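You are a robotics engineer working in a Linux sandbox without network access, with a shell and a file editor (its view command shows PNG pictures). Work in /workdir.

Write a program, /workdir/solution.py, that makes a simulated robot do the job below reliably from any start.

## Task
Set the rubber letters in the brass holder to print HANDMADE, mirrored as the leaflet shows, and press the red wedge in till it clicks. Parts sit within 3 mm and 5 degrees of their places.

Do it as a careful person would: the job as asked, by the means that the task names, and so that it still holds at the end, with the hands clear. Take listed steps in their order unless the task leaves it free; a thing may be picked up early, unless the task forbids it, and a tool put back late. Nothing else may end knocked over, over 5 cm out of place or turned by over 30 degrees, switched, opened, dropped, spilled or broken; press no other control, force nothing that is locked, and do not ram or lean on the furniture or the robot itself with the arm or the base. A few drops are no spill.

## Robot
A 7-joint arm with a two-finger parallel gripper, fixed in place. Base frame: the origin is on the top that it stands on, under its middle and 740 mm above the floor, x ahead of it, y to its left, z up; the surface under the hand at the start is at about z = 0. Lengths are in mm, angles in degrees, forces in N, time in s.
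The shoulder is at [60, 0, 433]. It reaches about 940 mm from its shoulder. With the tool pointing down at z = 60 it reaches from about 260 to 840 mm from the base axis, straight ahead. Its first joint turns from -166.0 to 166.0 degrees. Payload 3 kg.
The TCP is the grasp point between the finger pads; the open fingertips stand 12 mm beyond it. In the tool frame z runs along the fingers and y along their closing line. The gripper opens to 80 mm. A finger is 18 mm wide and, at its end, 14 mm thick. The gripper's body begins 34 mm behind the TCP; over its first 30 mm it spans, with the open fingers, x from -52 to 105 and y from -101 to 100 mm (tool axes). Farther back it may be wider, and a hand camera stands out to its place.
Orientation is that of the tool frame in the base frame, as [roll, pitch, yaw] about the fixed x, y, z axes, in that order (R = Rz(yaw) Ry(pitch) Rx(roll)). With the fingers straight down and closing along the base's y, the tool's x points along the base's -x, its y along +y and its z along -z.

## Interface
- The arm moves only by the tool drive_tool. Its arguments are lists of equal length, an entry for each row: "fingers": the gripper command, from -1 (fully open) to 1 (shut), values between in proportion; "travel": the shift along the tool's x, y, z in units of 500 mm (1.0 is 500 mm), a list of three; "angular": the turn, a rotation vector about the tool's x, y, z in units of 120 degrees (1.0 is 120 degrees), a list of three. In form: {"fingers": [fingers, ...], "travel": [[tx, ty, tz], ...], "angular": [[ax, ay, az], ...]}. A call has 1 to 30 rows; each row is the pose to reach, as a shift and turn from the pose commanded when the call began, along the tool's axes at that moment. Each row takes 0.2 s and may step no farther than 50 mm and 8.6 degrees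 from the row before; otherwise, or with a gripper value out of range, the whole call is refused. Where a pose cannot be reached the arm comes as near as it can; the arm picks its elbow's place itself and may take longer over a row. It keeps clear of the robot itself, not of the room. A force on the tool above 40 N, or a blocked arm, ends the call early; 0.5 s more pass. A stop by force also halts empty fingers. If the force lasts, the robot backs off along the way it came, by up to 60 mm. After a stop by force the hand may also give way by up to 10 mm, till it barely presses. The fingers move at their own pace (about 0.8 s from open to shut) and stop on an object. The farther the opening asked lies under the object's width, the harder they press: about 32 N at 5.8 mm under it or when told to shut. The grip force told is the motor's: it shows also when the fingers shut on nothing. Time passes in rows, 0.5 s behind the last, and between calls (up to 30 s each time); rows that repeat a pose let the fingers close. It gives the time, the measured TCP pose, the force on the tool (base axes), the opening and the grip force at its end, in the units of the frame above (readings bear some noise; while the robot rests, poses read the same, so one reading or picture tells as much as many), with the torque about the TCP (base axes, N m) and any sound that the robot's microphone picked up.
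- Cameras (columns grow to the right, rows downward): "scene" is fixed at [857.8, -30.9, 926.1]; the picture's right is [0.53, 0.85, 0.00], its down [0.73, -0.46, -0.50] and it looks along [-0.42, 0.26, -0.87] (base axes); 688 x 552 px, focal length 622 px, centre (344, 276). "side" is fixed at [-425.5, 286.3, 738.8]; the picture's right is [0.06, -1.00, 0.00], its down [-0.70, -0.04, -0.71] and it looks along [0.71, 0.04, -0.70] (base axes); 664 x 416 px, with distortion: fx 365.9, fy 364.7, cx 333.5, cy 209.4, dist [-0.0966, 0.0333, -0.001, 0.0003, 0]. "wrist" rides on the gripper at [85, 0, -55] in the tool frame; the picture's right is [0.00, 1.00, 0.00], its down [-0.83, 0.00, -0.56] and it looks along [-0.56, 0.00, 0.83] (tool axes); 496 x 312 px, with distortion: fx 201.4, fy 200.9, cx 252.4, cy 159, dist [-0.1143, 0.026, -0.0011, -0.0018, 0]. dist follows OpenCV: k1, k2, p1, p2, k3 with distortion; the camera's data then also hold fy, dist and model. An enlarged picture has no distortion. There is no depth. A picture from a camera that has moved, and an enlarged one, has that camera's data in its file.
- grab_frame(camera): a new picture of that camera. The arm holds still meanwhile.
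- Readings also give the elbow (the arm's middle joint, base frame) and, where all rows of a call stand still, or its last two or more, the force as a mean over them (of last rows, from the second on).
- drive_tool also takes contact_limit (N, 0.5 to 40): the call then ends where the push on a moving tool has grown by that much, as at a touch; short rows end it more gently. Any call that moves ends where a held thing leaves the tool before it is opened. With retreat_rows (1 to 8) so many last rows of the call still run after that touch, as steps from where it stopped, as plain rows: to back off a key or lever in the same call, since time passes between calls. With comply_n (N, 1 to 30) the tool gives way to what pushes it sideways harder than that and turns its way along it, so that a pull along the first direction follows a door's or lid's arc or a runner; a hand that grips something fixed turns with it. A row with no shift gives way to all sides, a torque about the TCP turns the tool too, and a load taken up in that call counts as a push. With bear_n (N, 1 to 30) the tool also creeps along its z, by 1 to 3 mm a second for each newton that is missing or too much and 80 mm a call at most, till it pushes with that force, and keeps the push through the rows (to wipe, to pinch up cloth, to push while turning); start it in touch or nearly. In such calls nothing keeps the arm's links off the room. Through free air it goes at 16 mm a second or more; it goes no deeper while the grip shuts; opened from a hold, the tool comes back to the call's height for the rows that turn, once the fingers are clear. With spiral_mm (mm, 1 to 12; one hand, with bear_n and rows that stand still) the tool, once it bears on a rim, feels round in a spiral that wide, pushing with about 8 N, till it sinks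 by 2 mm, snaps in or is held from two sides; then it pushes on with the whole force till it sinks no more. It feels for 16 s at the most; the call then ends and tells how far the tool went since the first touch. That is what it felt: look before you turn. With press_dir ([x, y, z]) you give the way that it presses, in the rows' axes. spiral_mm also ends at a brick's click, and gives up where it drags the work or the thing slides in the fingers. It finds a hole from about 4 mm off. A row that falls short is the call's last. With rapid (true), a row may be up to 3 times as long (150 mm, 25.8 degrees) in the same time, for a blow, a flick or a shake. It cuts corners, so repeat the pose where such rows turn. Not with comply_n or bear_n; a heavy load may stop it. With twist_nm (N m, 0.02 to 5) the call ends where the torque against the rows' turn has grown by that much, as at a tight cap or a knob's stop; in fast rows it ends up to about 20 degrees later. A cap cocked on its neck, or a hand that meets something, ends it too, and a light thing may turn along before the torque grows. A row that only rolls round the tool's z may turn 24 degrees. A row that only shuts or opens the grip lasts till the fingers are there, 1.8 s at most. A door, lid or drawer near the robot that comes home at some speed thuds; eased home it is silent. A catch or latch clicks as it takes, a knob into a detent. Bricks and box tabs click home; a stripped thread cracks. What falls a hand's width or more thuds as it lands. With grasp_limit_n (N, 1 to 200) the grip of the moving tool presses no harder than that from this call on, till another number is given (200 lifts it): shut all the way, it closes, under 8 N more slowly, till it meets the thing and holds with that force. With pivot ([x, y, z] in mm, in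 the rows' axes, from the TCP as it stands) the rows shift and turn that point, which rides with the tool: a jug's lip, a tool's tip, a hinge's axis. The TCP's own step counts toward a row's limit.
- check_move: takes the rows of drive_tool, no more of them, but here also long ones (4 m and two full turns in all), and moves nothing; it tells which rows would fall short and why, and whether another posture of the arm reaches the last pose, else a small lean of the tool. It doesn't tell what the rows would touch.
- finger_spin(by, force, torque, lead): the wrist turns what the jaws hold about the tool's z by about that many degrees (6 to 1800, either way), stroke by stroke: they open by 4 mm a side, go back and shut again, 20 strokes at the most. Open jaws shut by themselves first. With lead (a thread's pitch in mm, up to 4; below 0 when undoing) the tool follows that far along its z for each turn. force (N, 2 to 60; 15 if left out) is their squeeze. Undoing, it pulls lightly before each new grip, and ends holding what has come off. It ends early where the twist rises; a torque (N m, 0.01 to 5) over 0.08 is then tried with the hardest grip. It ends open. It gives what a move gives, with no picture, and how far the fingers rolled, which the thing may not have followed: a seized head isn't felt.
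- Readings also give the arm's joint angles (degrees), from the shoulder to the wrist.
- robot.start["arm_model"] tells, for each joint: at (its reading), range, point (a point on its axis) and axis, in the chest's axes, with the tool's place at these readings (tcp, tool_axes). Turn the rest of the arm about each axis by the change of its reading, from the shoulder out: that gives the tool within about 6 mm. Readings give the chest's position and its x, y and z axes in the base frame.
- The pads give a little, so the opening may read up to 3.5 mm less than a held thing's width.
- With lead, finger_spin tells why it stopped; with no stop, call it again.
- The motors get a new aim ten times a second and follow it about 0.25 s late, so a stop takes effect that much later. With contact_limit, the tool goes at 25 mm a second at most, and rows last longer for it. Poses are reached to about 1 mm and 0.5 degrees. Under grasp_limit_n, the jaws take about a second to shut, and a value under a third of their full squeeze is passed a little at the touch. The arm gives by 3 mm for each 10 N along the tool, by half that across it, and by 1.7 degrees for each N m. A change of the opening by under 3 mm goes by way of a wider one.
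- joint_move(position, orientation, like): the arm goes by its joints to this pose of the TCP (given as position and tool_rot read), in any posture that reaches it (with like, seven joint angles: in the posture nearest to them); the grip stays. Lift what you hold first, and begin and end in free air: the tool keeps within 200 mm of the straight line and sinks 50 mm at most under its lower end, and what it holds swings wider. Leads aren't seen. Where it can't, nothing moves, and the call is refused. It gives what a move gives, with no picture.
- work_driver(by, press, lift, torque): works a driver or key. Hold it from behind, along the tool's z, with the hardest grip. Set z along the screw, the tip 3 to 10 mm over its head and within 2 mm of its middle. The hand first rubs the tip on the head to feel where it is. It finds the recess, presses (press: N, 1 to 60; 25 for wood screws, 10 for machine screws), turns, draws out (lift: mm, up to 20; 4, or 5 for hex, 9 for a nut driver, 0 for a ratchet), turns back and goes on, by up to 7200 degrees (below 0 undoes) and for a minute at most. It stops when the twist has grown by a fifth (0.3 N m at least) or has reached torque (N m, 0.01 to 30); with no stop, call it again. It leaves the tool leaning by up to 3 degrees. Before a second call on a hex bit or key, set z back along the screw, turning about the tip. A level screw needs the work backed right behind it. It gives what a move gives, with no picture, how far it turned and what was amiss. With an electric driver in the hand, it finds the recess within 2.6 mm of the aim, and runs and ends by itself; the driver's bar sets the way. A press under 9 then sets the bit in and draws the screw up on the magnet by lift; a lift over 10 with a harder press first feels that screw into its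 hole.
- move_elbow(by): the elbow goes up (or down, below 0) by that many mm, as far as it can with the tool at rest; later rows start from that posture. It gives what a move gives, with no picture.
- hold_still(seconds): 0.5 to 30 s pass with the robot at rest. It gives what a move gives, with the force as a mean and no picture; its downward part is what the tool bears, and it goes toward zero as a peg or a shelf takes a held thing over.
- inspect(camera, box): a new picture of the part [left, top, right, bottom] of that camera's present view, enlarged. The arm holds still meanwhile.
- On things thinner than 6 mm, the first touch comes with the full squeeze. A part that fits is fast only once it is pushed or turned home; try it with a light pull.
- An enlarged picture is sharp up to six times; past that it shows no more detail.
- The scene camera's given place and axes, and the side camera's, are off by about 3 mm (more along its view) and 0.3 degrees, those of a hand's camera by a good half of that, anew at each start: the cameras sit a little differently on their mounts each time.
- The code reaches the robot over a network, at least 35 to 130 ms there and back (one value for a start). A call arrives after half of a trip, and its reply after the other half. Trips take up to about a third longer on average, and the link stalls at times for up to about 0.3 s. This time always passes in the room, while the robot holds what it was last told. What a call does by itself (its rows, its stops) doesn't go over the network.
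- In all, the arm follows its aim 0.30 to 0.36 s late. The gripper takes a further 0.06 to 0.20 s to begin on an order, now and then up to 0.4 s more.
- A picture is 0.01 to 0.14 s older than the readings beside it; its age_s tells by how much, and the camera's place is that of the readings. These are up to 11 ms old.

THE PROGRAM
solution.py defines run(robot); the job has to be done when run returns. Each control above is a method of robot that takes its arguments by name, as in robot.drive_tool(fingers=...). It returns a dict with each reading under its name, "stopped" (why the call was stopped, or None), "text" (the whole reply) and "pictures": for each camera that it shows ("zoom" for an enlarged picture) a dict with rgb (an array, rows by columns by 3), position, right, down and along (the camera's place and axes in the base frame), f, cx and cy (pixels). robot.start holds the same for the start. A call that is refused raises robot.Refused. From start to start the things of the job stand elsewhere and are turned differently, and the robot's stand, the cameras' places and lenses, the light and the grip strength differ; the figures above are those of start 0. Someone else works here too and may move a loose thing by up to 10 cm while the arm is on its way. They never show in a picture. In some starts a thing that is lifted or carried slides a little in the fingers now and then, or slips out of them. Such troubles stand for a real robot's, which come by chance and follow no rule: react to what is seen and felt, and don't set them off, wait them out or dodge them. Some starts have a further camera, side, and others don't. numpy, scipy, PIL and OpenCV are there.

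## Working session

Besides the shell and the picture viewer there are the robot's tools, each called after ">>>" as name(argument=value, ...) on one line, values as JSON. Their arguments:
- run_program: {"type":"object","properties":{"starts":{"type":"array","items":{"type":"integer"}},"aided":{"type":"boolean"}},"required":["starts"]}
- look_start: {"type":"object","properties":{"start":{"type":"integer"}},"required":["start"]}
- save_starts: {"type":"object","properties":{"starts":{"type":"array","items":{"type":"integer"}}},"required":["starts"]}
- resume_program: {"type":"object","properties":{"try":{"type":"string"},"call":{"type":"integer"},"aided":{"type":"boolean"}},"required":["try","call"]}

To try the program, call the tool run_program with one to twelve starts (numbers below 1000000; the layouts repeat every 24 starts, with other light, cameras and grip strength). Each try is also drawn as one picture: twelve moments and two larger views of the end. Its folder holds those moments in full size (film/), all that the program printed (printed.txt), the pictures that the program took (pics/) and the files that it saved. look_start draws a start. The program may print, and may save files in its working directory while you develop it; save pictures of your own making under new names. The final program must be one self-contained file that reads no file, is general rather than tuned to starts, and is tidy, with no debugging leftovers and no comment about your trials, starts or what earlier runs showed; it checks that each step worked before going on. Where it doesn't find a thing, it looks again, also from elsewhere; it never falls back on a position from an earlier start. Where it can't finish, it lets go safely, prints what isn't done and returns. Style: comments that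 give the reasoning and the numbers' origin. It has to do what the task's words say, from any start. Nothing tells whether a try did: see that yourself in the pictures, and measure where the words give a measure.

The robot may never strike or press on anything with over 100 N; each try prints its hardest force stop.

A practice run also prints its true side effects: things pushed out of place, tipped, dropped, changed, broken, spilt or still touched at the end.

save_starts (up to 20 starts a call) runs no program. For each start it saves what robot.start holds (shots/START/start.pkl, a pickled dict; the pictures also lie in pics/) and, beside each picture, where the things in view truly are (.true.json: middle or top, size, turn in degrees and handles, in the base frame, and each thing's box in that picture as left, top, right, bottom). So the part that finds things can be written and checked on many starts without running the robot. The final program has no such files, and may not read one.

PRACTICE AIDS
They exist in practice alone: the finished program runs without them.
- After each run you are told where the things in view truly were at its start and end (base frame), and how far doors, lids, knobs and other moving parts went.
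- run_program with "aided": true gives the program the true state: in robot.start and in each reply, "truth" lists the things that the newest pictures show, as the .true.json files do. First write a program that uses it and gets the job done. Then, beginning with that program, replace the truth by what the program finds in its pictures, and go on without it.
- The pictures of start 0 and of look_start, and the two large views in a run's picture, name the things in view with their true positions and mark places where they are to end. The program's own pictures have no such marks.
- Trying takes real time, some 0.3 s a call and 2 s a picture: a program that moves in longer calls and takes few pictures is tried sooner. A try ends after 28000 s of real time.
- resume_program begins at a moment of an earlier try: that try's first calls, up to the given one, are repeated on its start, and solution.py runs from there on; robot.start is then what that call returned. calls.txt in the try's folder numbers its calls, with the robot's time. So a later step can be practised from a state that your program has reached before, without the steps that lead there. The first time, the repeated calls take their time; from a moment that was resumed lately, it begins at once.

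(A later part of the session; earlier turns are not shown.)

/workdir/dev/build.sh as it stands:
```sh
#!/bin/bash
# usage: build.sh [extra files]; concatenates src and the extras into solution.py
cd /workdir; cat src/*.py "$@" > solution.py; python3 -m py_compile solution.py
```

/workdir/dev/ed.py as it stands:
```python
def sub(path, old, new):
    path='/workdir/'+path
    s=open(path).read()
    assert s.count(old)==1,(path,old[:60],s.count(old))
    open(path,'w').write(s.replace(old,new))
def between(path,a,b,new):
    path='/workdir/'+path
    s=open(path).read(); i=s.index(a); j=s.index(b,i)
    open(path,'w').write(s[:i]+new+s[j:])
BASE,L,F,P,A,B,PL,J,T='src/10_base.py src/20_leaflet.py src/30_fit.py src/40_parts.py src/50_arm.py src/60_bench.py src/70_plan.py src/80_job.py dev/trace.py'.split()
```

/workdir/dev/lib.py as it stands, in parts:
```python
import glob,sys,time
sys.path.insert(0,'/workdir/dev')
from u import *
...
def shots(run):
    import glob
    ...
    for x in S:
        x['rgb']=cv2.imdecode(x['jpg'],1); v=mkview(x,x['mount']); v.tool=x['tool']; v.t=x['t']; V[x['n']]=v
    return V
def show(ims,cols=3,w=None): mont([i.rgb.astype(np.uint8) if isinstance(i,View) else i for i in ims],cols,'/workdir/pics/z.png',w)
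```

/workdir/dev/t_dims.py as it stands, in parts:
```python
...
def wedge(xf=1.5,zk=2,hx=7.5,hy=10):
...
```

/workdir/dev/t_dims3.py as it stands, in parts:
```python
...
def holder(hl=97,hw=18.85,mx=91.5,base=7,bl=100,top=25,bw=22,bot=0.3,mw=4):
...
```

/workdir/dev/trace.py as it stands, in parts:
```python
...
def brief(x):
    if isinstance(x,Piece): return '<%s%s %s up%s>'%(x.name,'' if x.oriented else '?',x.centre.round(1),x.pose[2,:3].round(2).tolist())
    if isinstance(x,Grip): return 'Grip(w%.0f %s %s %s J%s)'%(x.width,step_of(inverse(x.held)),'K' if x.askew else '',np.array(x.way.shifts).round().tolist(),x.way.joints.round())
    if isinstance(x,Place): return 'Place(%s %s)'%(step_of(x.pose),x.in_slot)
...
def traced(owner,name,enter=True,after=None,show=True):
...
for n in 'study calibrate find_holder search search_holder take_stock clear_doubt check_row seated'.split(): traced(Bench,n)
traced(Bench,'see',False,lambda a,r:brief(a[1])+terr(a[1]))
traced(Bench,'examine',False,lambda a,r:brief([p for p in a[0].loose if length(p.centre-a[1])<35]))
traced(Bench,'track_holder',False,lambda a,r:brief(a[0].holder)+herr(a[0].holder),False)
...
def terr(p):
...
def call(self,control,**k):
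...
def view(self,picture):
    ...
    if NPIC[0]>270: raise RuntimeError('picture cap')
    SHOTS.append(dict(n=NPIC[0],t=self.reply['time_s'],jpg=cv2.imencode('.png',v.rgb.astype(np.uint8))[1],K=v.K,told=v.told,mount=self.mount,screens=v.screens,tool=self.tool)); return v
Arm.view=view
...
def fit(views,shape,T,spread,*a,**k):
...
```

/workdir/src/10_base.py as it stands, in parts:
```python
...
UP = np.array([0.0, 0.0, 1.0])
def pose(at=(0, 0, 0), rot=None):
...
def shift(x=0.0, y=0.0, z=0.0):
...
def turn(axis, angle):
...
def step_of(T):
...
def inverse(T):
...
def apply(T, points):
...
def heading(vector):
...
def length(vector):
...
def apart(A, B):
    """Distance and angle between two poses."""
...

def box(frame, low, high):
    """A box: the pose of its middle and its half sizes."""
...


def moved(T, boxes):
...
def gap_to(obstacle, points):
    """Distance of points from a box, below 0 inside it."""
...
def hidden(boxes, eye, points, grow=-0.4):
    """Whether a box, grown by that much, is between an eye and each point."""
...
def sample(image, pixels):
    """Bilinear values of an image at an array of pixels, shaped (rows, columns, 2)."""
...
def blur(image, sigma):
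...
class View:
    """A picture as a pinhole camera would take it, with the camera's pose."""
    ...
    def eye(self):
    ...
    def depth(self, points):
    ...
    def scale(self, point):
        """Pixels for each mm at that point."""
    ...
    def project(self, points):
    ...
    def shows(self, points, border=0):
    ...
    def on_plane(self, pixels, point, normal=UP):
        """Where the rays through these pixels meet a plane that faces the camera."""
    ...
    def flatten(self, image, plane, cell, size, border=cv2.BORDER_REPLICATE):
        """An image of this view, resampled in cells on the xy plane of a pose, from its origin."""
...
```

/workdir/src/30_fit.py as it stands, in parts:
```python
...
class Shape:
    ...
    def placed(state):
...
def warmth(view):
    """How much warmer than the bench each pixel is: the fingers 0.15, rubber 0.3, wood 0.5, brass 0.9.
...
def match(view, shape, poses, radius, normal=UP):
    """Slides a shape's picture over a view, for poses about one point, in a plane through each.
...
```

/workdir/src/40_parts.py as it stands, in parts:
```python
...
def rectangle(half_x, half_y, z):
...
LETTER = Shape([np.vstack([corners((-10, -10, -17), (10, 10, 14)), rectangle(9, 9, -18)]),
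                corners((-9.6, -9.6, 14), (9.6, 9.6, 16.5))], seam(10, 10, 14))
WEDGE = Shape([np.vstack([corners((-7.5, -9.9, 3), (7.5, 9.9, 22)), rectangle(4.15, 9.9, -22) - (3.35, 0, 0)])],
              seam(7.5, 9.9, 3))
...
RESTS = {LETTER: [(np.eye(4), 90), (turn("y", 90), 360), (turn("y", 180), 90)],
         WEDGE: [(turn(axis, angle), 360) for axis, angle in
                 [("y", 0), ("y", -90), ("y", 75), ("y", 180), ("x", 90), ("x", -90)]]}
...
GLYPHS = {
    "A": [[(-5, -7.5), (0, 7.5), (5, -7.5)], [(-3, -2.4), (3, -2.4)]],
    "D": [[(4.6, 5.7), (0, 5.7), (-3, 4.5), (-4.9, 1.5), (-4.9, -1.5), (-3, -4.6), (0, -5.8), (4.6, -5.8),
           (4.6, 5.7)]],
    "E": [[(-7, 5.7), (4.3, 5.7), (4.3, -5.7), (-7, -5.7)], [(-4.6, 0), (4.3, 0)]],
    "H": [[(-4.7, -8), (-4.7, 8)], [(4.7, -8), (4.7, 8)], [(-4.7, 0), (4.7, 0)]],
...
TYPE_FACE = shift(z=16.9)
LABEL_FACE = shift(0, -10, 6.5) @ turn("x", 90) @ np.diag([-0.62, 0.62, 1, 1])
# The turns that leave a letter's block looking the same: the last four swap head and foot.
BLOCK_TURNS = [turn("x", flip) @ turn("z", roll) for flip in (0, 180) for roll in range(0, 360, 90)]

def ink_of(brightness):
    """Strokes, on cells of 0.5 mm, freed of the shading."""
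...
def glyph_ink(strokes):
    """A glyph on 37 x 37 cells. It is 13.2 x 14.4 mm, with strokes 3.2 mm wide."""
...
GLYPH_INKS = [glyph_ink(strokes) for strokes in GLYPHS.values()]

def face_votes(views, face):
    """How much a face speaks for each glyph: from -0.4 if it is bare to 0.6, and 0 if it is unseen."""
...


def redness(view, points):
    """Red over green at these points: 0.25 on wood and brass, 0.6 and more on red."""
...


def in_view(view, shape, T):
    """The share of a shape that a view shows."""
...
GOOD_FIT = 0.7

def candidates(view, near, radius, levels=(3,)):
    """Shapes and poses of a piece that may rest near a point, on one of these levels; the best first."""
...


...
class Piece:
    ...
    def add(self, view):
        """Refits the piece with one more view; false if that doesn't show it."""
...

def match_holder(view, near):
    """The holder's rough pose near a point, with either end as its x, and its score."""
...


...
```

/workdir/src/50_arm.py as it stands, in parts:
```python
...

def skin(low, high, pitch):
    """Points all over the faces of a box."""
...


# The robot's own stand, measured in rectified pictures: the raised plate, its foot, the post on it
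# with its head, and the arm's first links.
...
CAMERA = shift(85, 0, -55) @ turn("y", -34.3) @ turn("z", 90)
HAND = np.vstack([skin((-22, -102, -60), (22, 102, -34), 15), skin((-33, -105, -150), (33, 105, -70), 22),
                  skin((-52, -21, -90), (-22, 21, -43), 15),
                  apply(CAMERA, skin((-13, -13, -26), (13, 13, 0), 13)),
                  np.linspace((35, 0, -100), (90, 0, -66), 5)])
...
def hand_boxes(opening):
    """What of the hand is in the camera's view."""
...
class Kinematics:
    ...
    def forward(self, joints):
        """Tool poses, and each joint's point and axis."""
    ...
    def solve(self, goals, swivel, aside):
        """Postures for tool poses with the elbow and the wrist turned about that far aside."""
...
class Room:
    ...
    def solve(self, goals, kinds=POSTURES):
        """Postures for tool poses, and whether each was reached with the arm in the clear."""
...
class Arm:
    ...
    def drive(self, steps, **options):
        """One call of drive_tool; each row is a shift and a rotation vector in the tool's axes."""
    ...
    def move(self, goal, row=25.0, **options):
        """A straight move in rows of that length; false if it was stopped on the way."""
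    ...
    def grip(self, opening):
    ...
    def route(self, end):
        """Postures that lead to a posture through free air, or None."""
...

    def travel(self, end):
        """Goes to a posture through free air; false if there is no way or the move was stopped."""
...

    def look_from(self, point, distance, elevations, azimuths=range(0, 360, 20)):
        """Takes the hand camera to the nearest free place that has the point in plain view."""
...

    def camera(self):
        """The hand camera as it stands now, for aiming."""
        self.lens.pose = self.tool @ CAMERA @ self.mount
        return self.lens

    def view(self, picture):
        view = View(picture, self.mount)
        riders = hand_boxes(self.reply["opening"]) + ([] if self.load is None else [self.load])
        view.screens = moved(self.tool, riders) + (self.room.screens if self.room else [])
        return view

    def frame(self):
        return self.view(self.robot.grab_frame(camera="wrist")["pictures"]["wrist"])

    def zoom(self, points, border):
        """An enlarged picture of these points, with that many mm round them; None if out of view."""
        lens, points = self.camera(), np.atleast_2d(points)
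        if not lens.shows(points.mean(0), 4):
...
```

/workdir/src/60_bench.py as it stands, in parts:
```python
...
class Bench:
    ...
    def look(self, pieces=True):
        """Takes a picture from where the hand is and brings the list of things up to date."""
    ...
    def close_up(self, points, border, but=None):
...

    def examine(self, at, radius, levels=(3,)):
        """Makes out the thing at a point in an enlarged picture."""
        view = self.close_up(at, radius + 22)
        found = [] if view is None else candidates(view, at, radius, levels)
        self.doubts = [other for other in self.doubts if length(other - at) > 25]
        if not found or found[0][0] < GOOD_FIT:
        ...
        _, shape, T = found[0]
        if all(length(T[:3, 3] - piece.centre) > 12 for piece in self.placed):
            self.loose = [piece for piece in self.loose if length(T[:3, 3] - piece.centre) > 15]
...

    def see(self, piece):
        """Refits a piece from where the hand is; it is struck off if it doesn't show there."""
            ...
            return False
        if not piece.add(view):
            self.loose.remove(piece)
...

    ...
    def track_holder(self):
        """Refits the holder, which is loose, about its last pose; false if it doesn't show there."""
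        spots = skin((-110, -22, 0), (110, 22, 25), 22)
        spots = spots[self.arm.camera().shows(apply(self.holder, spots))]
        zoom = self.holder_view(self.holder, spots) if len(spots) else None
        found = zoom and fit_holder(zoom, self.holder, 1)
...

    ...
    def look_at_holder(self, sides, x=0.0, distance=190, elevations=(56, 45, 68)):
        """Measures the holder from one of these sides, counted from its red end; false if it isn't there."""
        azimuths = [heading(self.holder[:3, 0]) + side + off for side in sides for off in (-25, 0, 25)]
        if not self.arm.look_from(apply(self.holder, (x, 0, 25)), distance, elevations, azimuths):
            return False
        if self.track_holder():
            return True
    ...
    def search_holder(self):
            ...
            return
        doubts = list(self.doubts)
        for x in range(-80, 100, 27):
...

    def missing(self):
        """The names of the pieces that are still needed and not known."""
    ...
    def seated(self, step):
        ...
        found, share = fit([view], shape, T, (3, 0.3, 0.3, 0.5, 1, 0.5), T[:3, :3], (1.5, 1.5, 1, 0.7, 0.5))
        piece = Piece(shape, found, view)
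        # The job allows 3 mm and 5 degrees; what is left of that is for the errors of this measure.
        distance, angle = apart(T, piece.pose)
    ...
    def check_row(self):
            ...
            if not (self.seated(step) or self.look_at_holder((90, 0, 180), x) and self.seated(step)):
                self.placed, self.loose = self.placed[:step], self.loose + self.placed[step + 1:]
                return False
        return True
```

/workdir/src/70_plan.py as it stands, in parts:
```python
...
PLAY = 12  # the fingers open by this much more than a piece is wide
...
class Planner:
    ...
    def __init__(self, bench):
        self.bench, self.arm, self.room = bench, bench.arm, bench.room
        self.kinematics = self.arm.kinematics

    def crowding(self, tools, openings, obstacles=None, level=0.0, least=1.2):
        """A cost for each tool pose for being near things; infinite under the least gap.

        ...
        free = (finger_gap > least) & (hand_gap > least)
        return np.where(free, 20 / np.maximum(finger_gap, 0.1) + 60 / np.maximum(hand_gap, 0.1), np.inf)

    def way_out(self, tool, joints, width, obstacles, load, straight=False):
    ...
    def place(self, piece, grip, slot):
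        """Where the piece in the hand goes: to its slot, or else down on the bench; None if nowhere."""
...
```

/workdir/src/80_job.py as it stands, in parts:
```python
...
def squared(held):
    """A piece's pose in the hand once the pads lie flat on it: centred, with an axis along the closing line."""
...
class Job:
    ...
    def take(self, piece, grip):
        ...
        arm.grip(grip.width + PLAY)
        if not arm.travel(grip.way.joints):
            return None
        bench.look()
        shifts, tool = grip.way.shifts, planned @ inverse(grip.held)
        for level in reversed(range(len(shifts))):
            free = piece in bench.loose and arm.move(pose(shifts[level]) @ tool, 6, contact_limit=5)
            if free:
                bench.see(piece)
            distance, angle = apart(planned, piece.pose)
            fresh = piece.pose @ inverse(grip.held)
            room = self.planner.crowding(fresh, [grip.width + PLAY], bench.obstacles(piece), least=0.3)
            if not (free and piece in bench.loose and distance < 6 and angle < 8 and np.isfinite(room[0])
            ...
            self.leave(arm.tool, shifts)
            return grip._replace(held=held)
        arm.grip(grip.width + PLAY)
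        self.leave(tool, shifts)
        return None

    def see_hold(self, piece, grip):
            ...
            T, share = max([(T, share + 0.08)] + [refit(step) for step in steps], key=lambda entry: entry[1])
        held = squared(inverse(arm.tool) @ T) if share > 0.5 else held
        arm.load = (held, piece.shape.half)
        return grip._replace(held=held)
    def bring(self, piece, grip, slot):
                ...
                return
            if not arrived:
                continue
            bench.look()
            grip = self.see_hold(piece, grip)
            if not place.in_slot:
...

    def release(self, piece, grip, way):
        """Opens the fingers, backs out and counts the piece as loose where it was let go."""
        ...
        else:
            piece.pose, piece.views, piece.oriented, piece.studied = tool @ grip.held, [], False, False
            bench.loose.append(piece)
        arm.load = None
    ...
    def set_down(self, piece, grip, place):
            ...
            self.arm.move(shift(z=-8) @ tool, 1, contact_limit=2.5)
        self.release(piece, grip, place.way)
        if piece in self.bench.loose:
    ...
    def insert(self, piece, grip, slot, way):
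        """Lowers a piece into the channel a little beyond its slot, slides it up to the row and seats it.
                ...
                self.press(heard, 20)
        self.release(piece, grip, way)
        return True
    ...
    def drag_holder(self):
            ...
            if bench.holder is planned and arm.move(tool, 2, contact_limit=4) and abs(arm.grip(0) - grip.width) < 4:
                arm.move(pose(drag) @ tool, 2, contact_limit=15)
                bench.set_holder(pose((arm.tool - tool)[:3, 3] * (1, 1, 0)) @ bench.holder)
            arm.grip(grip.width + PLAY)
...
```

View /workdir/pics/z.png

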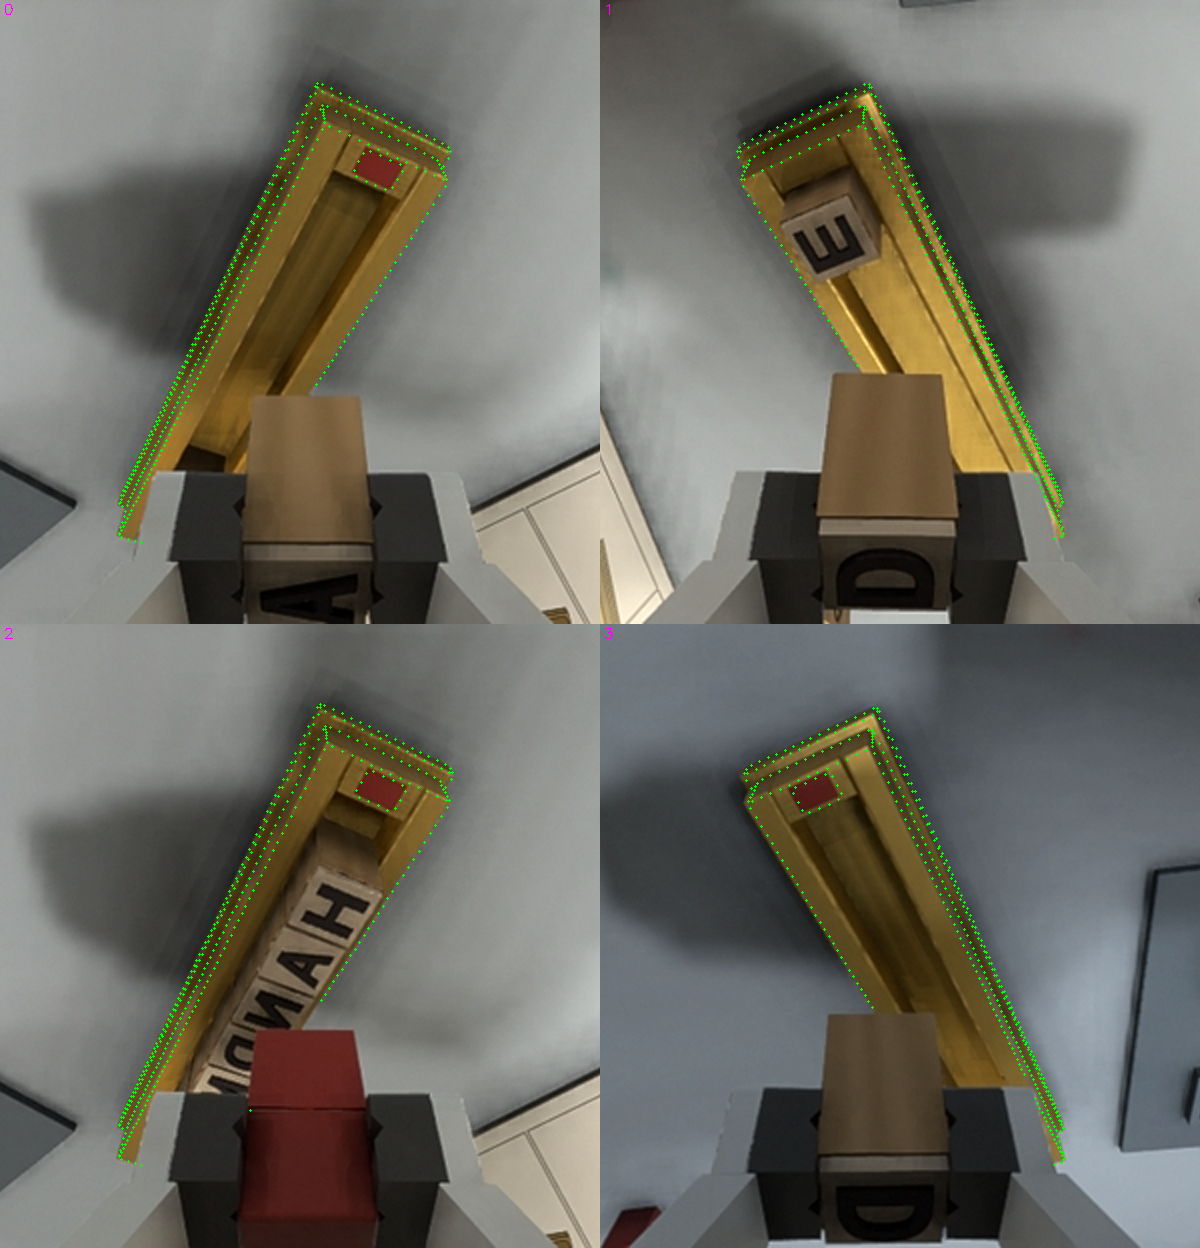

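```bash
cd /workdir; cat > /tmp/e.py <<'EOF'
import sys; sys.path.insert(0,'/workdir/dev')
from ed import *
sub(P,'''# The turns that leave a letter's block looking the same: the last four swap head and foot.
BLOCK_TURNS = [turn("x", flip) @ turn("z", roll) for flip in (0, 180) for roll in range(0, 360, 90)]''',
'''# The turns that leave a letter's outline the same: the last four swap head and foot.
BLOCK_TURNS = [flip @ turn("z", roll) for flip in (np.eye(4), shift(z=-1.5) @ turn("x", 180))
               for roll in range(0, 360, 90)]''')
between(P,'def face_votes(','def redness(','''def face_votes(looks, face):
    """How much a face speaks for each glyph: from -0.4 if it is bare to 0.6, and 0 if it is unseen."""
    votes, weights = np.zeros(len(GLYPHS)), 0.0
    for view, T in looks:
        plane = T @ face
        sight = view.eye - plane[:3, 3]
        slant, spots = sight @ plane[:3, 2] / length(sight), apply(plane, rectangle(7, 7, 0.5))
        if slant > 0.3 and view.shows(spots).all() and not hidden(view.screens, view.eye, spots).any():
            sharp = blur(np.log(view.rgb[..., 0] + 12), 0.15 * view.scale(plane[:3, 3]))
            ink = ink_of(view.flatten(sharp, plane @ shift(-9, -9), 0.5, (37, 37)))
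            # Wood grain and noise are far fainter than print, and must not count as much.
            clear = np.clip(ink[4:-4, 4:-4].std() / 0.06, 0, 1)
            scores = [cv2.matchTemplate(ink, glyph, cv2.TM_CCOEFF_NORMED).max() for glyph in GLYPH_INKS]
            weight = (slant * 200 / max(length(sight), 200)) ** 2
            votes += weight * (clear * np.array(scores) - 0.4)
            weights += weight
    return votes / max(weights, 0.08)


''')
between(P,'def candidates(','def match_holder(','''def lean_of(shape, T):
    """By how much a piece is off resting flat on a face."""
    ups = np.vstack([np.eye(3), -np.eye(3)] + [rest[2, :3] for rest, _ in RESTS[shape]])
    return np.degrees(np.arccos(min((ups @ T[2, :3]).max(), 1)))


def fit_piece(view, shape, T):
    """Fits a piece as it is tilted, then freely. A leaning pose is unlikely, and has to fit better."""
    T, share = fit([view], shape, T, (4, 4, 3, 0.7, 0.7, 8), reaches=(2.5, 1.6, 1, 0.7, 0.5))
    share -= 0.1 * (lean_of(shape, T) > 4)
    if share > 0.8:
        return T, share
    leaning, better = fit([view], shape, T, (4, 4, 4, 15, 15, 10), reaches=(4, 3, 2.5, 1.6, 1, 0.7, 0.5))
    return (leaning, better - 0.1) if better - 0.1 > share else (T, share)


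def candidates(view, near, radius, levels):
    """Shapes and poses of a piece that may rest near a point, at about one of these levels; the best first."""
    grid = np.mgrid[-radius:radius:2.0, -radius:radius:2.0, 0:1].reshape(3, -1).T + near
    red = (redness(view, grid) > 0.48).sum() > 20  # 80 mm2, a quarter of the wedge's end
    found, warm = [], warmth(view)
    for shape, level in itertools.product([LETTER, WEDGE] if red else [LETTER], levels):
        poses, tried = [], []
        for rest, period in RESTS[shape]:
            at = view.on_plane(view.project(near), UP * (level - apply(rest, shape.vertices)[:, 2].min()))
            poses += [pose(at) @ turn("z", yaw) @ rest for yaw in range(0, period, 10)]
        for _, T in match(view, shape, poses, radius):
            if len(tried) < 5 and all(apart(T, other)[0] > 5 or apart(T, other)[1] > 15 for other in tried):
                tried.append(T)
                T, share = fit_piece(view, shape, T)
                spots = apply(T, shape.vertices * 0.5)
                is_red = np.median(redness(view, spots)) > 0.45
                is_brass = np.median(sample(warm, view.project(spots)[None])) > 0.8
                # No piece is inside another thing; 3 mm are allowed for the errors of both.
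                core = apply(T, skin(3 - shape.half, shape.half - 3, 5) * (0.3 if shape is WEDGE else 1, 1, 1))
                clash = any(gap_to(screen, core).min() < 0 for screen in view.screens)
                if not clash and (is_red if shape is WEDGE else not (is_red or is_brass)):
                    found.append((share * min(1, in_view(view, shape, T) / 0.6), shape, T))
    return sorted(found, key=lambda entry: -entry[0])


def scatter(view, T):
    """The covariance of a piece's place in one view: 0.4 % of the distance sideways, 1.5 % in depth."""
    sight = T[:3, 3] - view.eye
    return 0.004 ** 2 * (sight @ sight) * np.eye(3) + 0.015 ** 2 * np.outer(sight, sight)


# What a piece may rest on: the bench or a board; the channel's floor, the holder's rim or the row.
ON_BENCH, ON_HOLDER = (0, 6), (9, 25, 45)


class Piece:
    """A letter or the wedge. Its looks are the views of it where it is now, each with its pose in it."""

    def __init__(self, shape, T, floors):
        self.shape, self.name = shape, None
        self.put(T, floors)

    def put(self, T, floors):
        self.pose, self.floors, self.looks = T, floors, []
        self.oriented = self.studied = False

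    @property
    def centre(self):
        return self.pose[:3, 3]

    @property
    def box(self):
        return self.pose, self.shape.half

    @property
    def level(self):
        return apply(self.pose, self.shape.vertices)[:, 2].min()

    def note(self, view, T):
        """Takes in one more look; earlier ones that disagree with it are void."""
        twins = [T @ block for block in BLOCK_TURNS] if self.shape is LETTER else [T]
        T = min(twins, key=lambda twin: apart(self.pose, twin)[1])

        def agrees(old_view, old):
            miss, both = (T - old)[:3, 3], scatter(view, T) + scatter(old_view, old)
            return apart(old, T)[1] < 15 and miss @ np.linalg.solve(both, miss) < 4 ** 2

        kept = [look for look in self.looks if agrees(*look)]
        self.studied &= len(kept) > 0
        self.looks = kept + [(view, T)]
        weights = [np.linalg.inv(scatter(*look)) for look in self.looks]
        spread = np.linalg.inv(sum(weights))
        centre = spread @ sum(weight @ each[:3, 3] for weight, (_, each) in zip(weights, self.looks))
        self.pose = pose(centre, self.looks[np.argmax([np.trace(weight) for weight in weights])][1][:3, :3])
        # The floor is known better than the depth in a picture, so the piece is slid onto it.
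        rise = min((floor - self.level for floor in self.floors), key=abs)
        if rise > -4:
            self.pose = pose(spread[2] / spread[2, 2] * rise) @ self.pose
        self.read()

    def read(self):
        """Tells the letter and turns its pose to suit.

        Only the label tells which way up H and N are; only its profile makes sure of the wedge.
        """
        if self.shape is WEDGE:
            sights = [(view.eye - self.centre) / length(view.eye - self.centre) for view, _ in self.looks]
            self.name, self.oriented = "wedge", np.abs(np.array(sights) @ self.pose[:3, 1]).max() > 0.4
            return
        votes = np.array([face_votes(self.looks, block @ TYPE_FACE) + 0.5 * face_votes(self.looks, block @ LABEL_FACE)
                          for block in BLOCK_TURNS])
        votes[0] += 0.015  # a tie leaves the pose as it is
        block, glyph = np.unravel_index(votes.argmax(), votes.shape)
        self.pose = self.pose @ BLOCK_TURNS[block]
        self.looks = [(view, T @ BLOCK_TURNS[block]) for view, T in self.looks]
        # The closest pair of glyphs, D and O, differ by 0.1.
        best = votes[block, glyph]
        self.margins = best, best - np.delete(votes, glyph, 1).max(), best - np.delete(votes[:, glyph], block).max()
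        named = best > 0.2 and best - np.delete(votes, glyph, 1).max() > 0.04
        self.name = list(GLYPHS)[glyph] if named else None
        self.oriented = named and best - np.delete(votes[:, glyph], block).max() > 0.08

    def refit(self, view):
        """Finds the piece again in a view, about where it was; false if it doesn't show there."""
        T, share = fit_piece(view, self.shape, self.pose)
        # Its pose so far wins a tie.
        found = [(share + 0.03, self.shape, T)] + candidates(view, self.centre, 12, (self.level,))
        share, _, T = max((entry for entry in found if entry[1] is self.shape), key=lambda entry: entry[0])
        if share > GOOD_FIT - 0.05:
            self.note(view, T)
        return share > GOOD_FIT - 0.05


''')
# skin moves to the base part
s=open('/workdir/'+A).read(); i=s.index('def skin('); j=s.index('# The robot\'s own stand'); skin=s[i:j]
open('/workdir/'+A,'w').write(s[:i]+s[j:])
sub(BASE,'def box(frame',skin+'def box(frame')
sub(A,'''        self.lens.pose = self.tool @ CAMERA @ self.mount
        return self.lens

    def view(self, picture):
        view = View(picture, self.mount)
        riders = hand_boxes(self.reply["opening"]) + ([] if self.load is None else [self.load])
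        view.screens = moved(self.tool, riders) + (self.room.screens if self.room else [])
        return view
''','''        riders = hand_boxes(self.reply["opening"]) + ([] if self.load is None else [self.load])
        self.lens.pose = self.tool @ CAMERA @ self.mount
        self.lens.screens = moved(self.tool, riders) + (self.room.screens if self.room else [])
        return self.lens

    def view(self, picture):
        view = View(picture, self.mount)
        view.screens = self.camera().screens
        return view
''')
between(A,'    def travel(self, end):','    def look_from(','''    def swing(self, end):
        """Goes along the straight line in joint space to a posture; false if it was stopped."""
        before = self.reply
        tools = self.kinematics.forward(np.linspace(self.joints, end, 31))[0]
        angles = Rotation.from_matrix(tools[-1, :3, :3]).as_euler("xyz", degrees=True)
        done = self.call(self.robot.joint_move, position=tools[-1, :3, 3].tolist(),
                         orientation=angles.tolist(), like=end.tolist())
        if self.reply is not before:
            return done
        # Close to the robot's stand joint_move is refused, while rows still go there.
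        return (self.drive([step_of(inverse(self.tool) @ tool) for tool in tools[1:]], contact_limit=8)
                and apart(self.tool, tools[-1])[0] < 10)

    def travel(self, end):
        """Goes to a posture through free air; false if there is no way or the move was stopped."""
        way = self.route(end)
        for target in way or []:
            begin = self.joints
            # Short legs keep the arm on the line in joint space that was checked.
            legs = int(np.ceil(max(np.abs(target - begin)[:6].max() / 40, abs(target - begin)[6] / 120, 1)))
            if not all(map(self.swing, np.linspace(begin, target, legs + 1)[1:])):
                return False
        return way is not None

''')
sub(B,'''    def examine(self, at, radius, levels=(3,)):
        """Makes out the thing at a point in an enlarged picture."""
        view = self.close_up(at, radius + 22)
        found = [] if view is None else candidates(view, at, radius, levels)
''','''    def examine(self, at, radius, levels=(2,)):
        """Makes out the thing at a point in an enlarged picture."""
        view = self.close_up(at, radius + 22)
        found = [] if view is None else candidates(view, at, radius, levels)
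''')
between(B,'''        if all(length(T[:3, 3] - piece.centre) > 12 for piece in self.placed):''','    def see(','''        piece = Piece(shape, T, ON_BENCH if levels[0] < 9 else ON_HOLDER)
        piece.note(view, T)
        self.loose.append(piece)

''')
sub(B,'if not piece.add(view):','if not piece.refit(view):')
sub(B,'''        spots = skin((-110, -22, 0), (110, 22, 25), 22)
        spots = spots[self.arm.camera().shows(apply(self.holder, spots))]
''','''        lens, spots = self.arm.camera(), skin((-108, -22, 0), (108, 22, 25), 22)
        spots = spots[lens.shows(apply(self.holder, spots)) & ~hidden(lens.screens, lens.eye, apply(self.holder, spots))]
''')
sub(B,'''        azimuths = [heading(self.holder[:3, 0]) + side + off for side in sides for off in (-25, 0, 25)]
        if not self.arm.look_from(apply(self.holder, (x, 0, 25)), distance, elevations, azimuths):
            return False
''','''        # Seen square on, the errors at its two sides cancel.
        azimuths = [[heading(self.holder[:3, 0]) + side + off for side in sides for off in offs]
                    for offs in ((0,), (-25, 25))]
        if not any(self.arm.look_from(apply(self.holder, (x, 0, 25)), distance, elevations, each) for each in azimuths):
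            return False
''')
between(B,'        doubts = list(self.doubts)','    def missing(','''        doubts, known = list(self.doubts), list(self.loose)
        for x in range(-80, 100, 27):
            filled = any(length(apply(self.holder, (x, 0, 27)) - piece.centre) < 11 for piece in self.placed)
            self.examine(apply(self.holder, (x, 0, 55 if filled else 28)), 20, ON_HOLDER[2:] if filled else ON_HOLDER[:2])
        # Among so many edges a wrong pose may fit too, but not from two sides.
        for piece in [piece for piece in self.loose if piece not in known]:
            aside = heading(piece.looks[0][0].eye - piece.centre) + np.array([-100, -70, 70, 100])
            if self.arm.look_from(piece.centre, 190, (58, 45), aside) and self.see(piece) and len(piece.looks) < 2:
                self.loose.remove(piece)
        self.doubts = doubts

''')
sub(B,'''        piece = Piece(shape, found, view)
''','''        piece = Piece(shape, found, ON_HOLDER)
        piece.note(view, found)
''')
sub(B,'''                self.placed, self.loose = self.placed[:step], self.loose + self.placed[step + 1:]
''','''                for piece in self.placed[step:]:
                    piece.put(piece.pose, ON_HOLDER)
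                self.placed, self.loose = self.placed[:step], self.loose + self.placed[step:]
''')
sub(J,'''    def release(self, piece, grip, way):''','''    def release(self, piece, grip, way, floors):''')
sub(J,'''            piece.pose, piece.views, piece.oriented, piece.studied = tool @ grip.held, [], False, False
''','''            piece.put(tool @ grip.held, floors)
''')
sub(J,'self.release(piece, grip, place.way)','self.release(piece, grip, place.way, ON_BENCH)')
sub(J,'self.release(piece, grip, way)','self.release(piece, grip, way, ON_HOLDER)')
sub(J,'''        held = squared(inverse(arm.tool) @ T) if share > 0.5 else held
''','''        if share > 0.5:
            # The piece is in the middle of the fingers. What it seems to be off is the camera's error,
            # which is in the holder's pose as well, and cancels if it is kept.
            held = inverse(arm.tool) @ T
            held = shift(y=np.clip(held[1, 3], -1.5, 1.5)) @ squared(held)
''')
sub(J,'''                arm.move(pose(drag) @ tool, 2, contact_limit=15)
''','''                # The holder weighs 10 N, and sticks and slips at up to about twice that.
                any(arm.move(pose(drag) @ tool, 1, contact_limit=25) for _ in range(2))
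''')
# shunned poses
sub(PL,'''        self.kinematics = self.arm.kinematics

    def crowding''','''        self.kinematics = self.arm.kinematics
        self.failures = []  # tool poses where a move or a grip has failed

    def crowding''')
sub(PL,'''        return np.where(free, 20 / np.maximum(finger_gap, 0.1) + 60 / np.maximum(hand_gap, 0.1), np.inf)
''','''        costs = 20 / np.maximum(finger_gap, 0.1) + 60 / np.maximum(hand_gap, 0.1)
        for failed in self.failures if obstacles is not None else []:
            costs += 30 * np.exp(-(length(hand - apply(failed, HAND)).max(1) / 25) ** 2)
        return np.where(free, costs, np.inf)
''')
sub(J,'''        if not arm.travel(grip.way.joints):
            return None
        bench.look()
        shifts, tool = grip.way.shifts, planned @ inverse(grip.held)
''','''        shifts, tool = grip.way.shifts, planned @ inverse(grip.held)
        if not arm.travel(grip.way.joints):
            self.planner.failures.append(tool)
            return None
        bench.look()
''')
sub(J,'''            free = piece in bench.loose and arm.move(pose(shifts[level]) @ tool, 6, contact_limit=5)
            if free:
                bench.see(piece)
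''','''            free = piece in bench.loose and arm.move(pose(shifts[level]) @ tool, 6, contact_limit=5)
            if free:
                bench.see(piece)
            elif piece in bench.loose:
                self.planner.failures.append(tool)
''')
sub(J,'''            return grip._replace(held=held)
        arm.grip(grip.width + PLAY)
''','''            return grip._replace(held=held)
        self.planner.failures.append(tool)
        arm.grip(grip.width + PLAY)
''')
sub(J,'''            if not arrived:
                continue
''','''            if not arrived:
                planner.failures.append(place.pose @ inverse(grip.held))
                continue
''')
sub(T,"screens=v.screens,tool=self.tool))","screens=v.screens,tool=self.tool,truth=list(TRUTH.values())))")
sub(T,"return '<%s%s %s up%s>'%(x.name,'' if x.oriented else '?',x.centre.round(1),x.pose[2,:3].round(2).tolist())","return '<%s%s %s up%s n%d %s>'%(x.name,'' if x.oriented else '?',x.centre.round(1),(x.pose[2,:3].round(1)+0).tolist(),len(x.looks),' '.join('%.2f'%m for m in getattr(x,'margins',[])))")
sub(T,"traced(Bench,'see',False,lambda a,r:brief(a[1])+terr(a[1]))","traced(Bench,'see',False,lambda a,r:'#%d '%NPIC[0]+brief(a[1])+terr(a[1]),False)")
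sub(T,"lambda a,r:brief([p for p in a[0].loose if length(p.centre-a[1])<35]))","lambda a,r:'#%d '%NPIC[0]+' '.join(brief(p)+terr(p) for p in a[0].loose if length(p.centre-a[1])<35 and p.looks and p.looks[-1][0].number==NPIC[0]))")
sub('dev/lib.py',"v.t=x['t'];","v.t=x['t']; v.truth=x.get('truth');")
EOF
python3 /tmp/e.py && dev/build.sh dev/trace.py; grep -n "\.views\|piece.level" src/*.py dev/t_plan.py
cat > dev/t_read.py <<'EOF'
from lib import *
import re
# replays the examine / see lines of a run's log on its pictures
for run in sys.argv[1:]:
    V=shots(run); zs=[n for n,v in V.items() if v.K[0,0]>500]
    first=min(float(l.split()[0]) for l in open(f'/workdir/runs/{run}/log.txt') if ' take (' in l)
    cal=max(float(l.split()[0]) for l in open(f'/workdir/runs/{run}/log.txt') if 'calibrate  ->' in l)
    for n in zs:
        v=V[n]
        if not cal<v.t<first+25: continue
        at=v.on_plane(v.size/2,15*UP); v.screens=[b for b in v.screens if length(b[0][:3,3]-at)>22]
        c=candidates(v,at,19,(2,))
        if not c: print(run,n,'none'); continue
        p=Piece(c[0][1],c[0][2],ON_BENCH); p.note(v,c[0][2])
        print(run,n,'d%3.0f'%length(v.eye-at),'%.2f'%c[0][0],p.name,p.oriented,p.centre.round(1),'raw z %.1f'%c[0][2][2,3],p.pose[2,:3].round(1),np.round(getattr(p,'margins',0),2))
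EOF
cd dev; OMP_NUM_THREADS=1 python3 t_read.py 013_start19 014_start14 > /tmp/o1 & cd /workdir/dev; OMP_NUM_THREADS=1 python3 t_read.py 014_start0 014_start3 > /tmp/o2; wait; cat /tmp/o1 /tmp/o2 | sed 's/01._start//'
```

```text
src/70_plan.py:202:                costs = costs + self.crowding(tools, [width, width + PLAY], obstacles, piece.level)
19 16 d473 0.87 N True [754.7 376.7  18.1] raw z 16.4 [-0.  0.  1.] [0.78 0.32 0.25]
19 17 d519 0.76 R True [819.3 270.7  24.2] raw z 21.3 [-0.  0.  1.] [0.35 0.12 0.24]
19 18 d413 0.84 wedge True [653.2 385.3  22. ] raw z 18.0 [-0.  0.  1.] 0
19 19 d533 0.70 None False [820.7 200.6  24.2] raw z 21.3 [-0.  0.  1.] [0.33 0.02 0.02]
19 20 d427 0.87 A True [675.7 175.9  18. ] raw z 18.9 [ 0. -0.  1.] [0.47 0.37 0.45]
19 21 d441 0.82 M True [661.6 109.4  18.2] raw z 16.5 [ 0. -0.  1.] [0.68 0.33 0.56]
19 22 d361 0.90 H False [331.1 150.6  18. ] raw z 17.2 [-0.  0.  1.] [0.54 0.19 0.  ]
19 23 d355 0.90 E True [403.6 135.7  18.1] raw z 17.0 [0. 0. 1.] [0.54 0.3  0.37]
19 24 d357 0.93 D True [502.3 153.   18.1] raw z 19.1 [ 0. -0.  1.] [0.55 0.08 0.17]
19 25 d200 0.89 R True [817.5 271.7  24.1] raw z 21.7 [-0.  0.  1.] [0.73 0.36 0.63]
19 26 d200 0.84 None False [819.1 201.7  24.2] raw z 21.6 [-0.  0.  1.] [0.68 0.03 0.15]
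19 27 d203 0.81 None False [822.9 195.3  18.1] raw z 20.3 [-0. -0.  1.] [0.51 0.03 0.12]
19 28 d205 0.81 None False [819.9 201.1  24.2] raw z 21.9 [-0.  0.  1.] [0.52 0.02 0.14]
19 29 d197 0.89 A True [671.5 177.6  24.1] raw z 23.7 [ 0. -0.  1.] [0.73 0.62 0.73]
19 30 d200 0.85 A True [672.  177.3  24.3] raw z 22.8 [-0. -0.  1.] [0.74 0.61 0.7 ]
19 31 d199 0.89 A True [671.8 177.4  24.1] raw z 23.1 [-0. -0.  1.] [0.76 0.64 0.75]
19 33 d381 0.90 D True [259.1 391.4  18.1] raw z 17.2 [ 0. -0.  1.] [0.78 0.13 0.38]
19 34 d343 0.93 A True [370.  358.7  18. ] raw z 15.5 [-0. -0.  1.] [0.68 0.56 0.68]
19 36 d170 0.86 E True [403.7 135.   18.1] raw z 17.6 [-0.  0.  1.] [0.51 0.29 0.25]
19 37 d136 0.92 E True [403.5 134.8  18. ] raw z 16.2 [-0.  0.  1.] [0.49 0.29 0.26]
14 16 d364 0.87 D True [443.7 394.9  18.1] raw z 16.1 [-0.  0.  1.] [0.57 0.09 0.18]
14 17 d579 0.77 A True [717.6 537.7  18.2] raw z 18.3 [-0. -0.  1.] [0.45 0.4  0.45]
14 18 d384 0.89 wedge True [491.6 384.7  22. ] raw z 18.3 [-0.  0.  1.] 0
14 19 d362 0.88 N False [457.1 188.6  18. ] raw z 16.7 [-0.  0.  1.] [0.56 0.18 0.  ]
14 20 d401 0.88 M True [557.2 259.7  18. ] raw z 18.2 [-0.  0.  1.] [0.55 0.24 0.5 ]
14 21 d346 0.94 E True [447.4 304.4  18. ] raw z 16.6 [ 0. -0.  1.] [0.66 0.34 0.33]
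14 22 d578 0.78 None False [802.  248.5  18.1] raw z 20.1 [-0.  0.  1.] [0.24 0.02 0.01]
14 23 d199 0.87 O False [792.9 247.6  24.1] raw z 23.1 [ 0. -0.  1.] [0.57 0.07 0.  ]
14 24 d199 0.83 None False [793.3 247.4  24.2] raw z 21.5 [-0. -0.  1.] [0.51 0.02 0.02]
14 25 d199 0.88 None False [793.2 247.7  24.1] raw z 22.0 [-0.  0.  1.] [0.7  0.03 0.17]
14 27 d468 0.81 A True [-46.9 332.9  18. ] raw z 18.9 [0. 0. 1.] [0.56 0.49 0.56]
14 28 d378 0.90 T True [146.4 333.6  24.1] raw z 21.0 [ 0. -0.  1.] [0.71 0.48 0.61]
14 29 d355 0.91 S False [144.5 263.1  24.1] raw z 21.6 [ 0. -0.  1.] [0.48 0.19 0.02]
14 30 d391 0.87 D True [316.3 396.   18.1] raw z 17.6 [ 0. -0.  1.] [0.56 0.08 0.17]
14 31 d198 0.84 D True [317.4 396.   18.2] raw z 17.1 [ 0. -0.  1.] [0.72 0.15 0.34]
14 33 d575 0.66 None False [799.2 318.7  24.1] raw z 19.9 [-0.  0.  1.] [0.05 0.03 0.03]
14 34 d199 0.83 R True [793.5 316.8  24. ] raw z 21.1 [ 0. -0.  1.] [0.49 0.16 0.29]
14 36 d470 0.87 H False [160.5 483.6  18. ] raw z 16.8 [-0.  0.  1.] [0.5  0.16 0.  ]
14 37 d196 0.82 H True [161.9 483.5  18.1] raw z 18.3 [0. 0. 1.] [0.51 0.17 0.17]
14 39 d172 0.84 E True [448.6 304.3  18.1] raw z 19.3 [0. 0. 1.] [0.53 0.3  0.23]
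14 40 d137 0.89 E True [449.  303.5  18. ] raw z 16.2 [0. 0. 1.] [0.46 0.31 0.28]
0 13 d392 0.87 A True [175.3 227.4  18.1] raw z 18.1 [ 0. -0.  1.] [0.73 0.58 0.73]
0 14 d395 0.85 H True [204.6 403.4  18.1] raw z 18.5 [-0. -0.  1.] [0.83 0.34 0.28]
0 15 d334 0.94 A True [438.5 363.6  18.1] raw z 15.4 [-0.  0.  1.] [0.59 0.49 0.57]
0 16 d486 0.72 S False [ 24.2 282.8  18.2] raw z 15.8 [-0. -0.  1.] [0.37 0.12 0.02]
0 17 d331 0.94 D True [359.5 191.   18. ] raw z 16.7 [-0. -0.  1.] [0.59 0.09 0.18]
0 19 d531 0.75 None False [683.5 252.8  18.1] raw z 20.2 [-0.  0.  1.] [0.14 0.01 0.04]
0 20 d545 0.85 wedge False [677.1 212.5  22.1] raw z 23.7 [0. 0. 1.] 0
0 21 d484 0.77 None False [684.2 324.4  18. ] raw z 20.1 [-0.  0.  1.] [0.16 0.06 0.15]
0 22 d342 0.57 None False [ 72.8 368.5  16.5] raw z 17.3 [ 0. -0. -1.] [0.02 0.   0.02]
0 23 d197 0.80 None False [669.6 265.1  18.1] raw z 20.5 [0. 0. 1.] [0.56 0.01 0.07]
0 24 d200 0.81 T True [ 18.8 350.6  24.1] raw z 21.4 [0. 0. 1.] [0.78 0.57 0.76]
0 26 d572 0.89 None False [-101.   318.3   10.1] raw z 7.2 [ 1.  0. -0.] [0.16 0.04 0.14]
0 27 d572 0.77 E True [ 22.9 509.6  18. ] raw z 16.3 [0. 0. 1.] [0.22 0.11 0.18]
0 28 d179 0.87 None False [-102.9  318.5   10.2] raw z 10.3 [ 1. -0. -0.] [0.33 0.04 0.07]
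0 29 d192 0.79 E True [ 18.7 511.1  18.1] raw z 18.6 [0. 0. 1.] [0.52 0.32 0.45]
0 30 d188 0.83 E True [ 20.4 511.   18. ] raw z 15.9 [-0. -0.  1.] [0.51 0.29 0.24]
0 31 d189 0.80 E True [ 20.2 510.3  18.1] raw z 17.7 [-0.  0.  1.] [0.51 0.27 0.42]
0 33 d587 0.78 None False [778.9 307.9  18. ] raw z 19.3 [-0. -0.  1.] [0.17 0.07 0.09]
0 34 d197 0.82 M True [780.6 311.   18.3] raw z 17.6 [-0.  0.  1.] [0.54 0.24 0.49]
0 38 d329 0.96 N False [667.2 432.3  18. ] raw z 15.6 [-0.  0.  1.] [0.58 0.2  0.  ]
0 43 d168 0.87 E True [ 19.2 511.6  18.1] raw z 17.0 [0. 0. 1.] [0.53 0.29 0.24]
0 44 d132 0.92 E True [ 19.9 511.7  18.1] raw z 18.6 [0. 0. 1.] [0.5  0.3  0.22]
3 18 d466 0.78 S False [102.7 221.6  18.1] raw z 18.4 [-0. -0.  1.] [0.33 0.09 0.02]
3 19 d477 0.75 T True [106.8 293.2  18.2] raw z 17.4 [-0. -0.  1.] [0.5  0.31 0.39]
3 20 d396 0.88 D True [260.  345.3  18. ] raw z 16.5 [0. 0. 1.] [0.57 0.09 0.26]
3 21 d369 0.90 N True [256.9 231.4  18.1] raw z 16.9 [ 0. -0.  1.] [0.69 0.24 0.13]
3 22 d329 0.92 D True [441.4 114.5  18. ] raw z 14.7 [0. 0. 1.] [0.57 0.08 0.17]
3 23 d539 0.55 None False [ -9.9 230.6  16.4] raw z 16.9 [-0.9 -0.1 -0.4] [0.02 0.   0.02]
3 25 d199 0.87 E True [ 16.3 227.9  24.1] raw z 22.9 [ 0. -0.  1.] [0.49 0.26 0.24]
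3 27 d336 0.96 A True [484.8 329.   18. ] raw z 17.3 [-0. -0.  1.] [0.58 0.48 0.57]
3 28 d320 0.90 M True [494.5 224.   18. ] raw z 15.5 [-0. -0.  1.] [0.57 0.22 0.43]
3 32 d426 0.84 A True [704.4 460.7  18. ] raw z 16.5 [-0.  0.  1.] [0.57 0.45 0.56]
3 34 d473 0.87 wedge False [777.7 351.5   6.8] raw z 7.9 [-1.   0.   0.2] 0
3 35 d439 0.79 R True [733.5 272.2  18.2] raw z 17.4 [0. 0. 1.] [0.76 0.38 0.65]
3 36 d386 0.83 None False [731.7 196.7  24.1] raw z 20.0 [0. 0. 1.] [0.17 0.   0.17]
3 37 d196 0.88 O True [733.3 196.8  24.1] raw z 24.3 [ 0. -0.  1.] [0.75 0.06 0.21]
3 39 d321 0.98 H False [107.9 486.6  18.1] raw z 16.6 [-0. -0.  1.] [0.56 0.2  0.  ]
```

```bash
cd /workdir; cat > /tmp/a.py <<'EOF'
import sys; sys.path.insert(0,'/workdir/dev')
from lib import *
ims=[]
def big(ink): 
    return cv2.cvtColor(cv2.resize(np.clip(128-ink*110/np.abs(ink).max(),0,255).astype(np.uint8),(222,222),interpolation=cv2.INTER_CUBIC),cv2.COLOR_GRAY2RGB)
for run,ns in (('013_start19',(26,27,28,24,33,37)),('014_start14',(23,24,25,31,88,89)),('014_start0',(23,28)),('014_start3',(37,))):
    V=shots(run)
    for n in ns:
        v=V[n]; at=v.on_plane(v.size/2,15*UP); v.screens=[b for b in v.screens if length(b[0][:3,3]-at)>22]
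        c=candidates(v,at,19,(2,)); p=Piece(c[0][1],c[0][2],ON_BENCH); p.note(v,c[0][2])
        plane=p.looks[0][1]@TYPE_FACE
        print(run,n,dict(zip(GLYPHS,face_votes(p.looks,TYPE_FACE).round(2).tolist())),face_votes(p.looks,LABEL_FACE)[[1,6]])
        ims.append(np.clip(v.flatten(v.rgb,plane@shift(-11,-11),0.1,(222,222))*1.3,0,255).astype(np.uint8))
for g in 'DOE': ims.append(big(np.pad(glyph_ink(GLYPHS[g]),6)))
show(ims,6)
EOF
python3 /tmp/a.py
```

```text
013_start19 26 {'A': -0.16, 'D': 0.49, 'E': 0.12, 'H': -0.03, 'M': 0.06, 'N': 0.04, 'O': 0.53, 'R': 0.17, 'S': 0.25, 'T': -0.32} [0.3  0.29]
013_start19 27 {'A': -0.31, 'D': 0.48, 'E': 0.13, 'H': -0.07, 'M': 0.03, 'N': -0.04, 'O': 0.51, 'R': 0.08, 'S': 0.21, 'T': -0.34} [0. 0.]
013_start19 28 {'A': -0.27, 'D': 0.49, 'E': 0.11, 'H': -0.03, 'M': 0.06, 'N': -0.03, 'O': 0.51, 'R': 0.1, 'S': 0.2, 'T': -0.37} [0. 0.]
013_start19 24 {'A': -0.21, 'D': 0.55, 'E': 0.16, 'H': 0.09, 'M': 0.14, 'N': 0.09, 'O': 0.48, 'R': 0.21, 'S': 0.21, 'T': -0.36} [0. 0.]
013_start19 33 {'A': -0.25, 'D': 0.57, 'E': 0.17, 'H': 0.03, 'M': 0.1, 'N': 0.05, 'O': 0.49, 'R': 0.18, 'S': 0.22, 'T': -0.32} [0.43 0.33]
013_start19 37 {'A': -0.2, 'D': 0.06, 'E': 0.49, 'H': 0.15, 'M': 0.13, 'N': 0.04, 'O': 0.05, 'R': 0.18, 'S': 0.15, 'T': -0.13} [0. 0.]
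014_start14 23 {'A': -0.21, 'D': 0.5, 'E': 0.1, 'H': -0.04, 'M': 0.07, 'N': -0.01, 'O': 0.57, 'R': 0.13, 'S': 0.26, 'T': -0.35} [0. 0.]
014_start14 24 {'A': -0.2, 'D': 0.47, 'E': 0.1, 'H': 0.0, 'M': 0.08, 'N': 0.06, 'O': 0.49, 'R': 0.13, 'S': 0.21, 'T': -0.36} [0. 0.]
014_start14 25 {'A': -0.17, 'D': 0.5, 'E': 0.13, 'H': -0.06, 'M': 0.04, 'N': 0.02, 'O': 0.53, 'R': 0.14, 'S': 0.25, 'T': -0.31} [0.34 0.33]
014_start14 31 {'A': -0.25, 'D': 0.51, 'E': 0.15, 'H': 0.02, 'M': 0.1, 'N': 0.02, 'O': 0.42, 'R': 0.13, 'S': 0.15, 'T': -0.34} [0.43 0.31]
014_start14 88 {'A': -0.22, 'D': 0.55, 'E': 0.17, 'H': 0.08, 'M': 0.15, 'N': 0.09, 'O': 0.47, 'R': 0.19, 'S': 0.21, 'T': -0.3} [0. 0.]
014_start14 89 {'A': -0.27, 'D': 0.51, 'E': 0.05, 'H': 0.01, 'M': 0.09, 'N': 0.01, 'O': 0.44, 'R': 0.13, 'S': 0.15, 'T': -0.17} [0. 0.]
014_start0 23 {'A': -0.22, 'D': 0.47, 'E': 0.12, 'H': -0.05, 'M': 0.04, 'N': -0.03, 'O': 0.49, 'R': 0.09, 'S': 0.18, 'T': -0.33} [0.17 0.14]
014_start0 28 {'A': -0.26, 'D': 0.33, 'E': 0.1, 'H': -0.11, 'M': 0.06, 'N': -0.01, 'O': 0.28, 'R': 0.05, 'S': 0.09, 'T': -0.24} [0. 0.]
014_start3 37 {'A': -0.13, 'D': 0.49, 'E': 0.13, 'H': -0.09, 'M': 0.01, 'N': -0.01, 'O': 0.54, 'R': 0.13, 'S': 0.28, 'T': -0.29} [0.4  0.42]
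```

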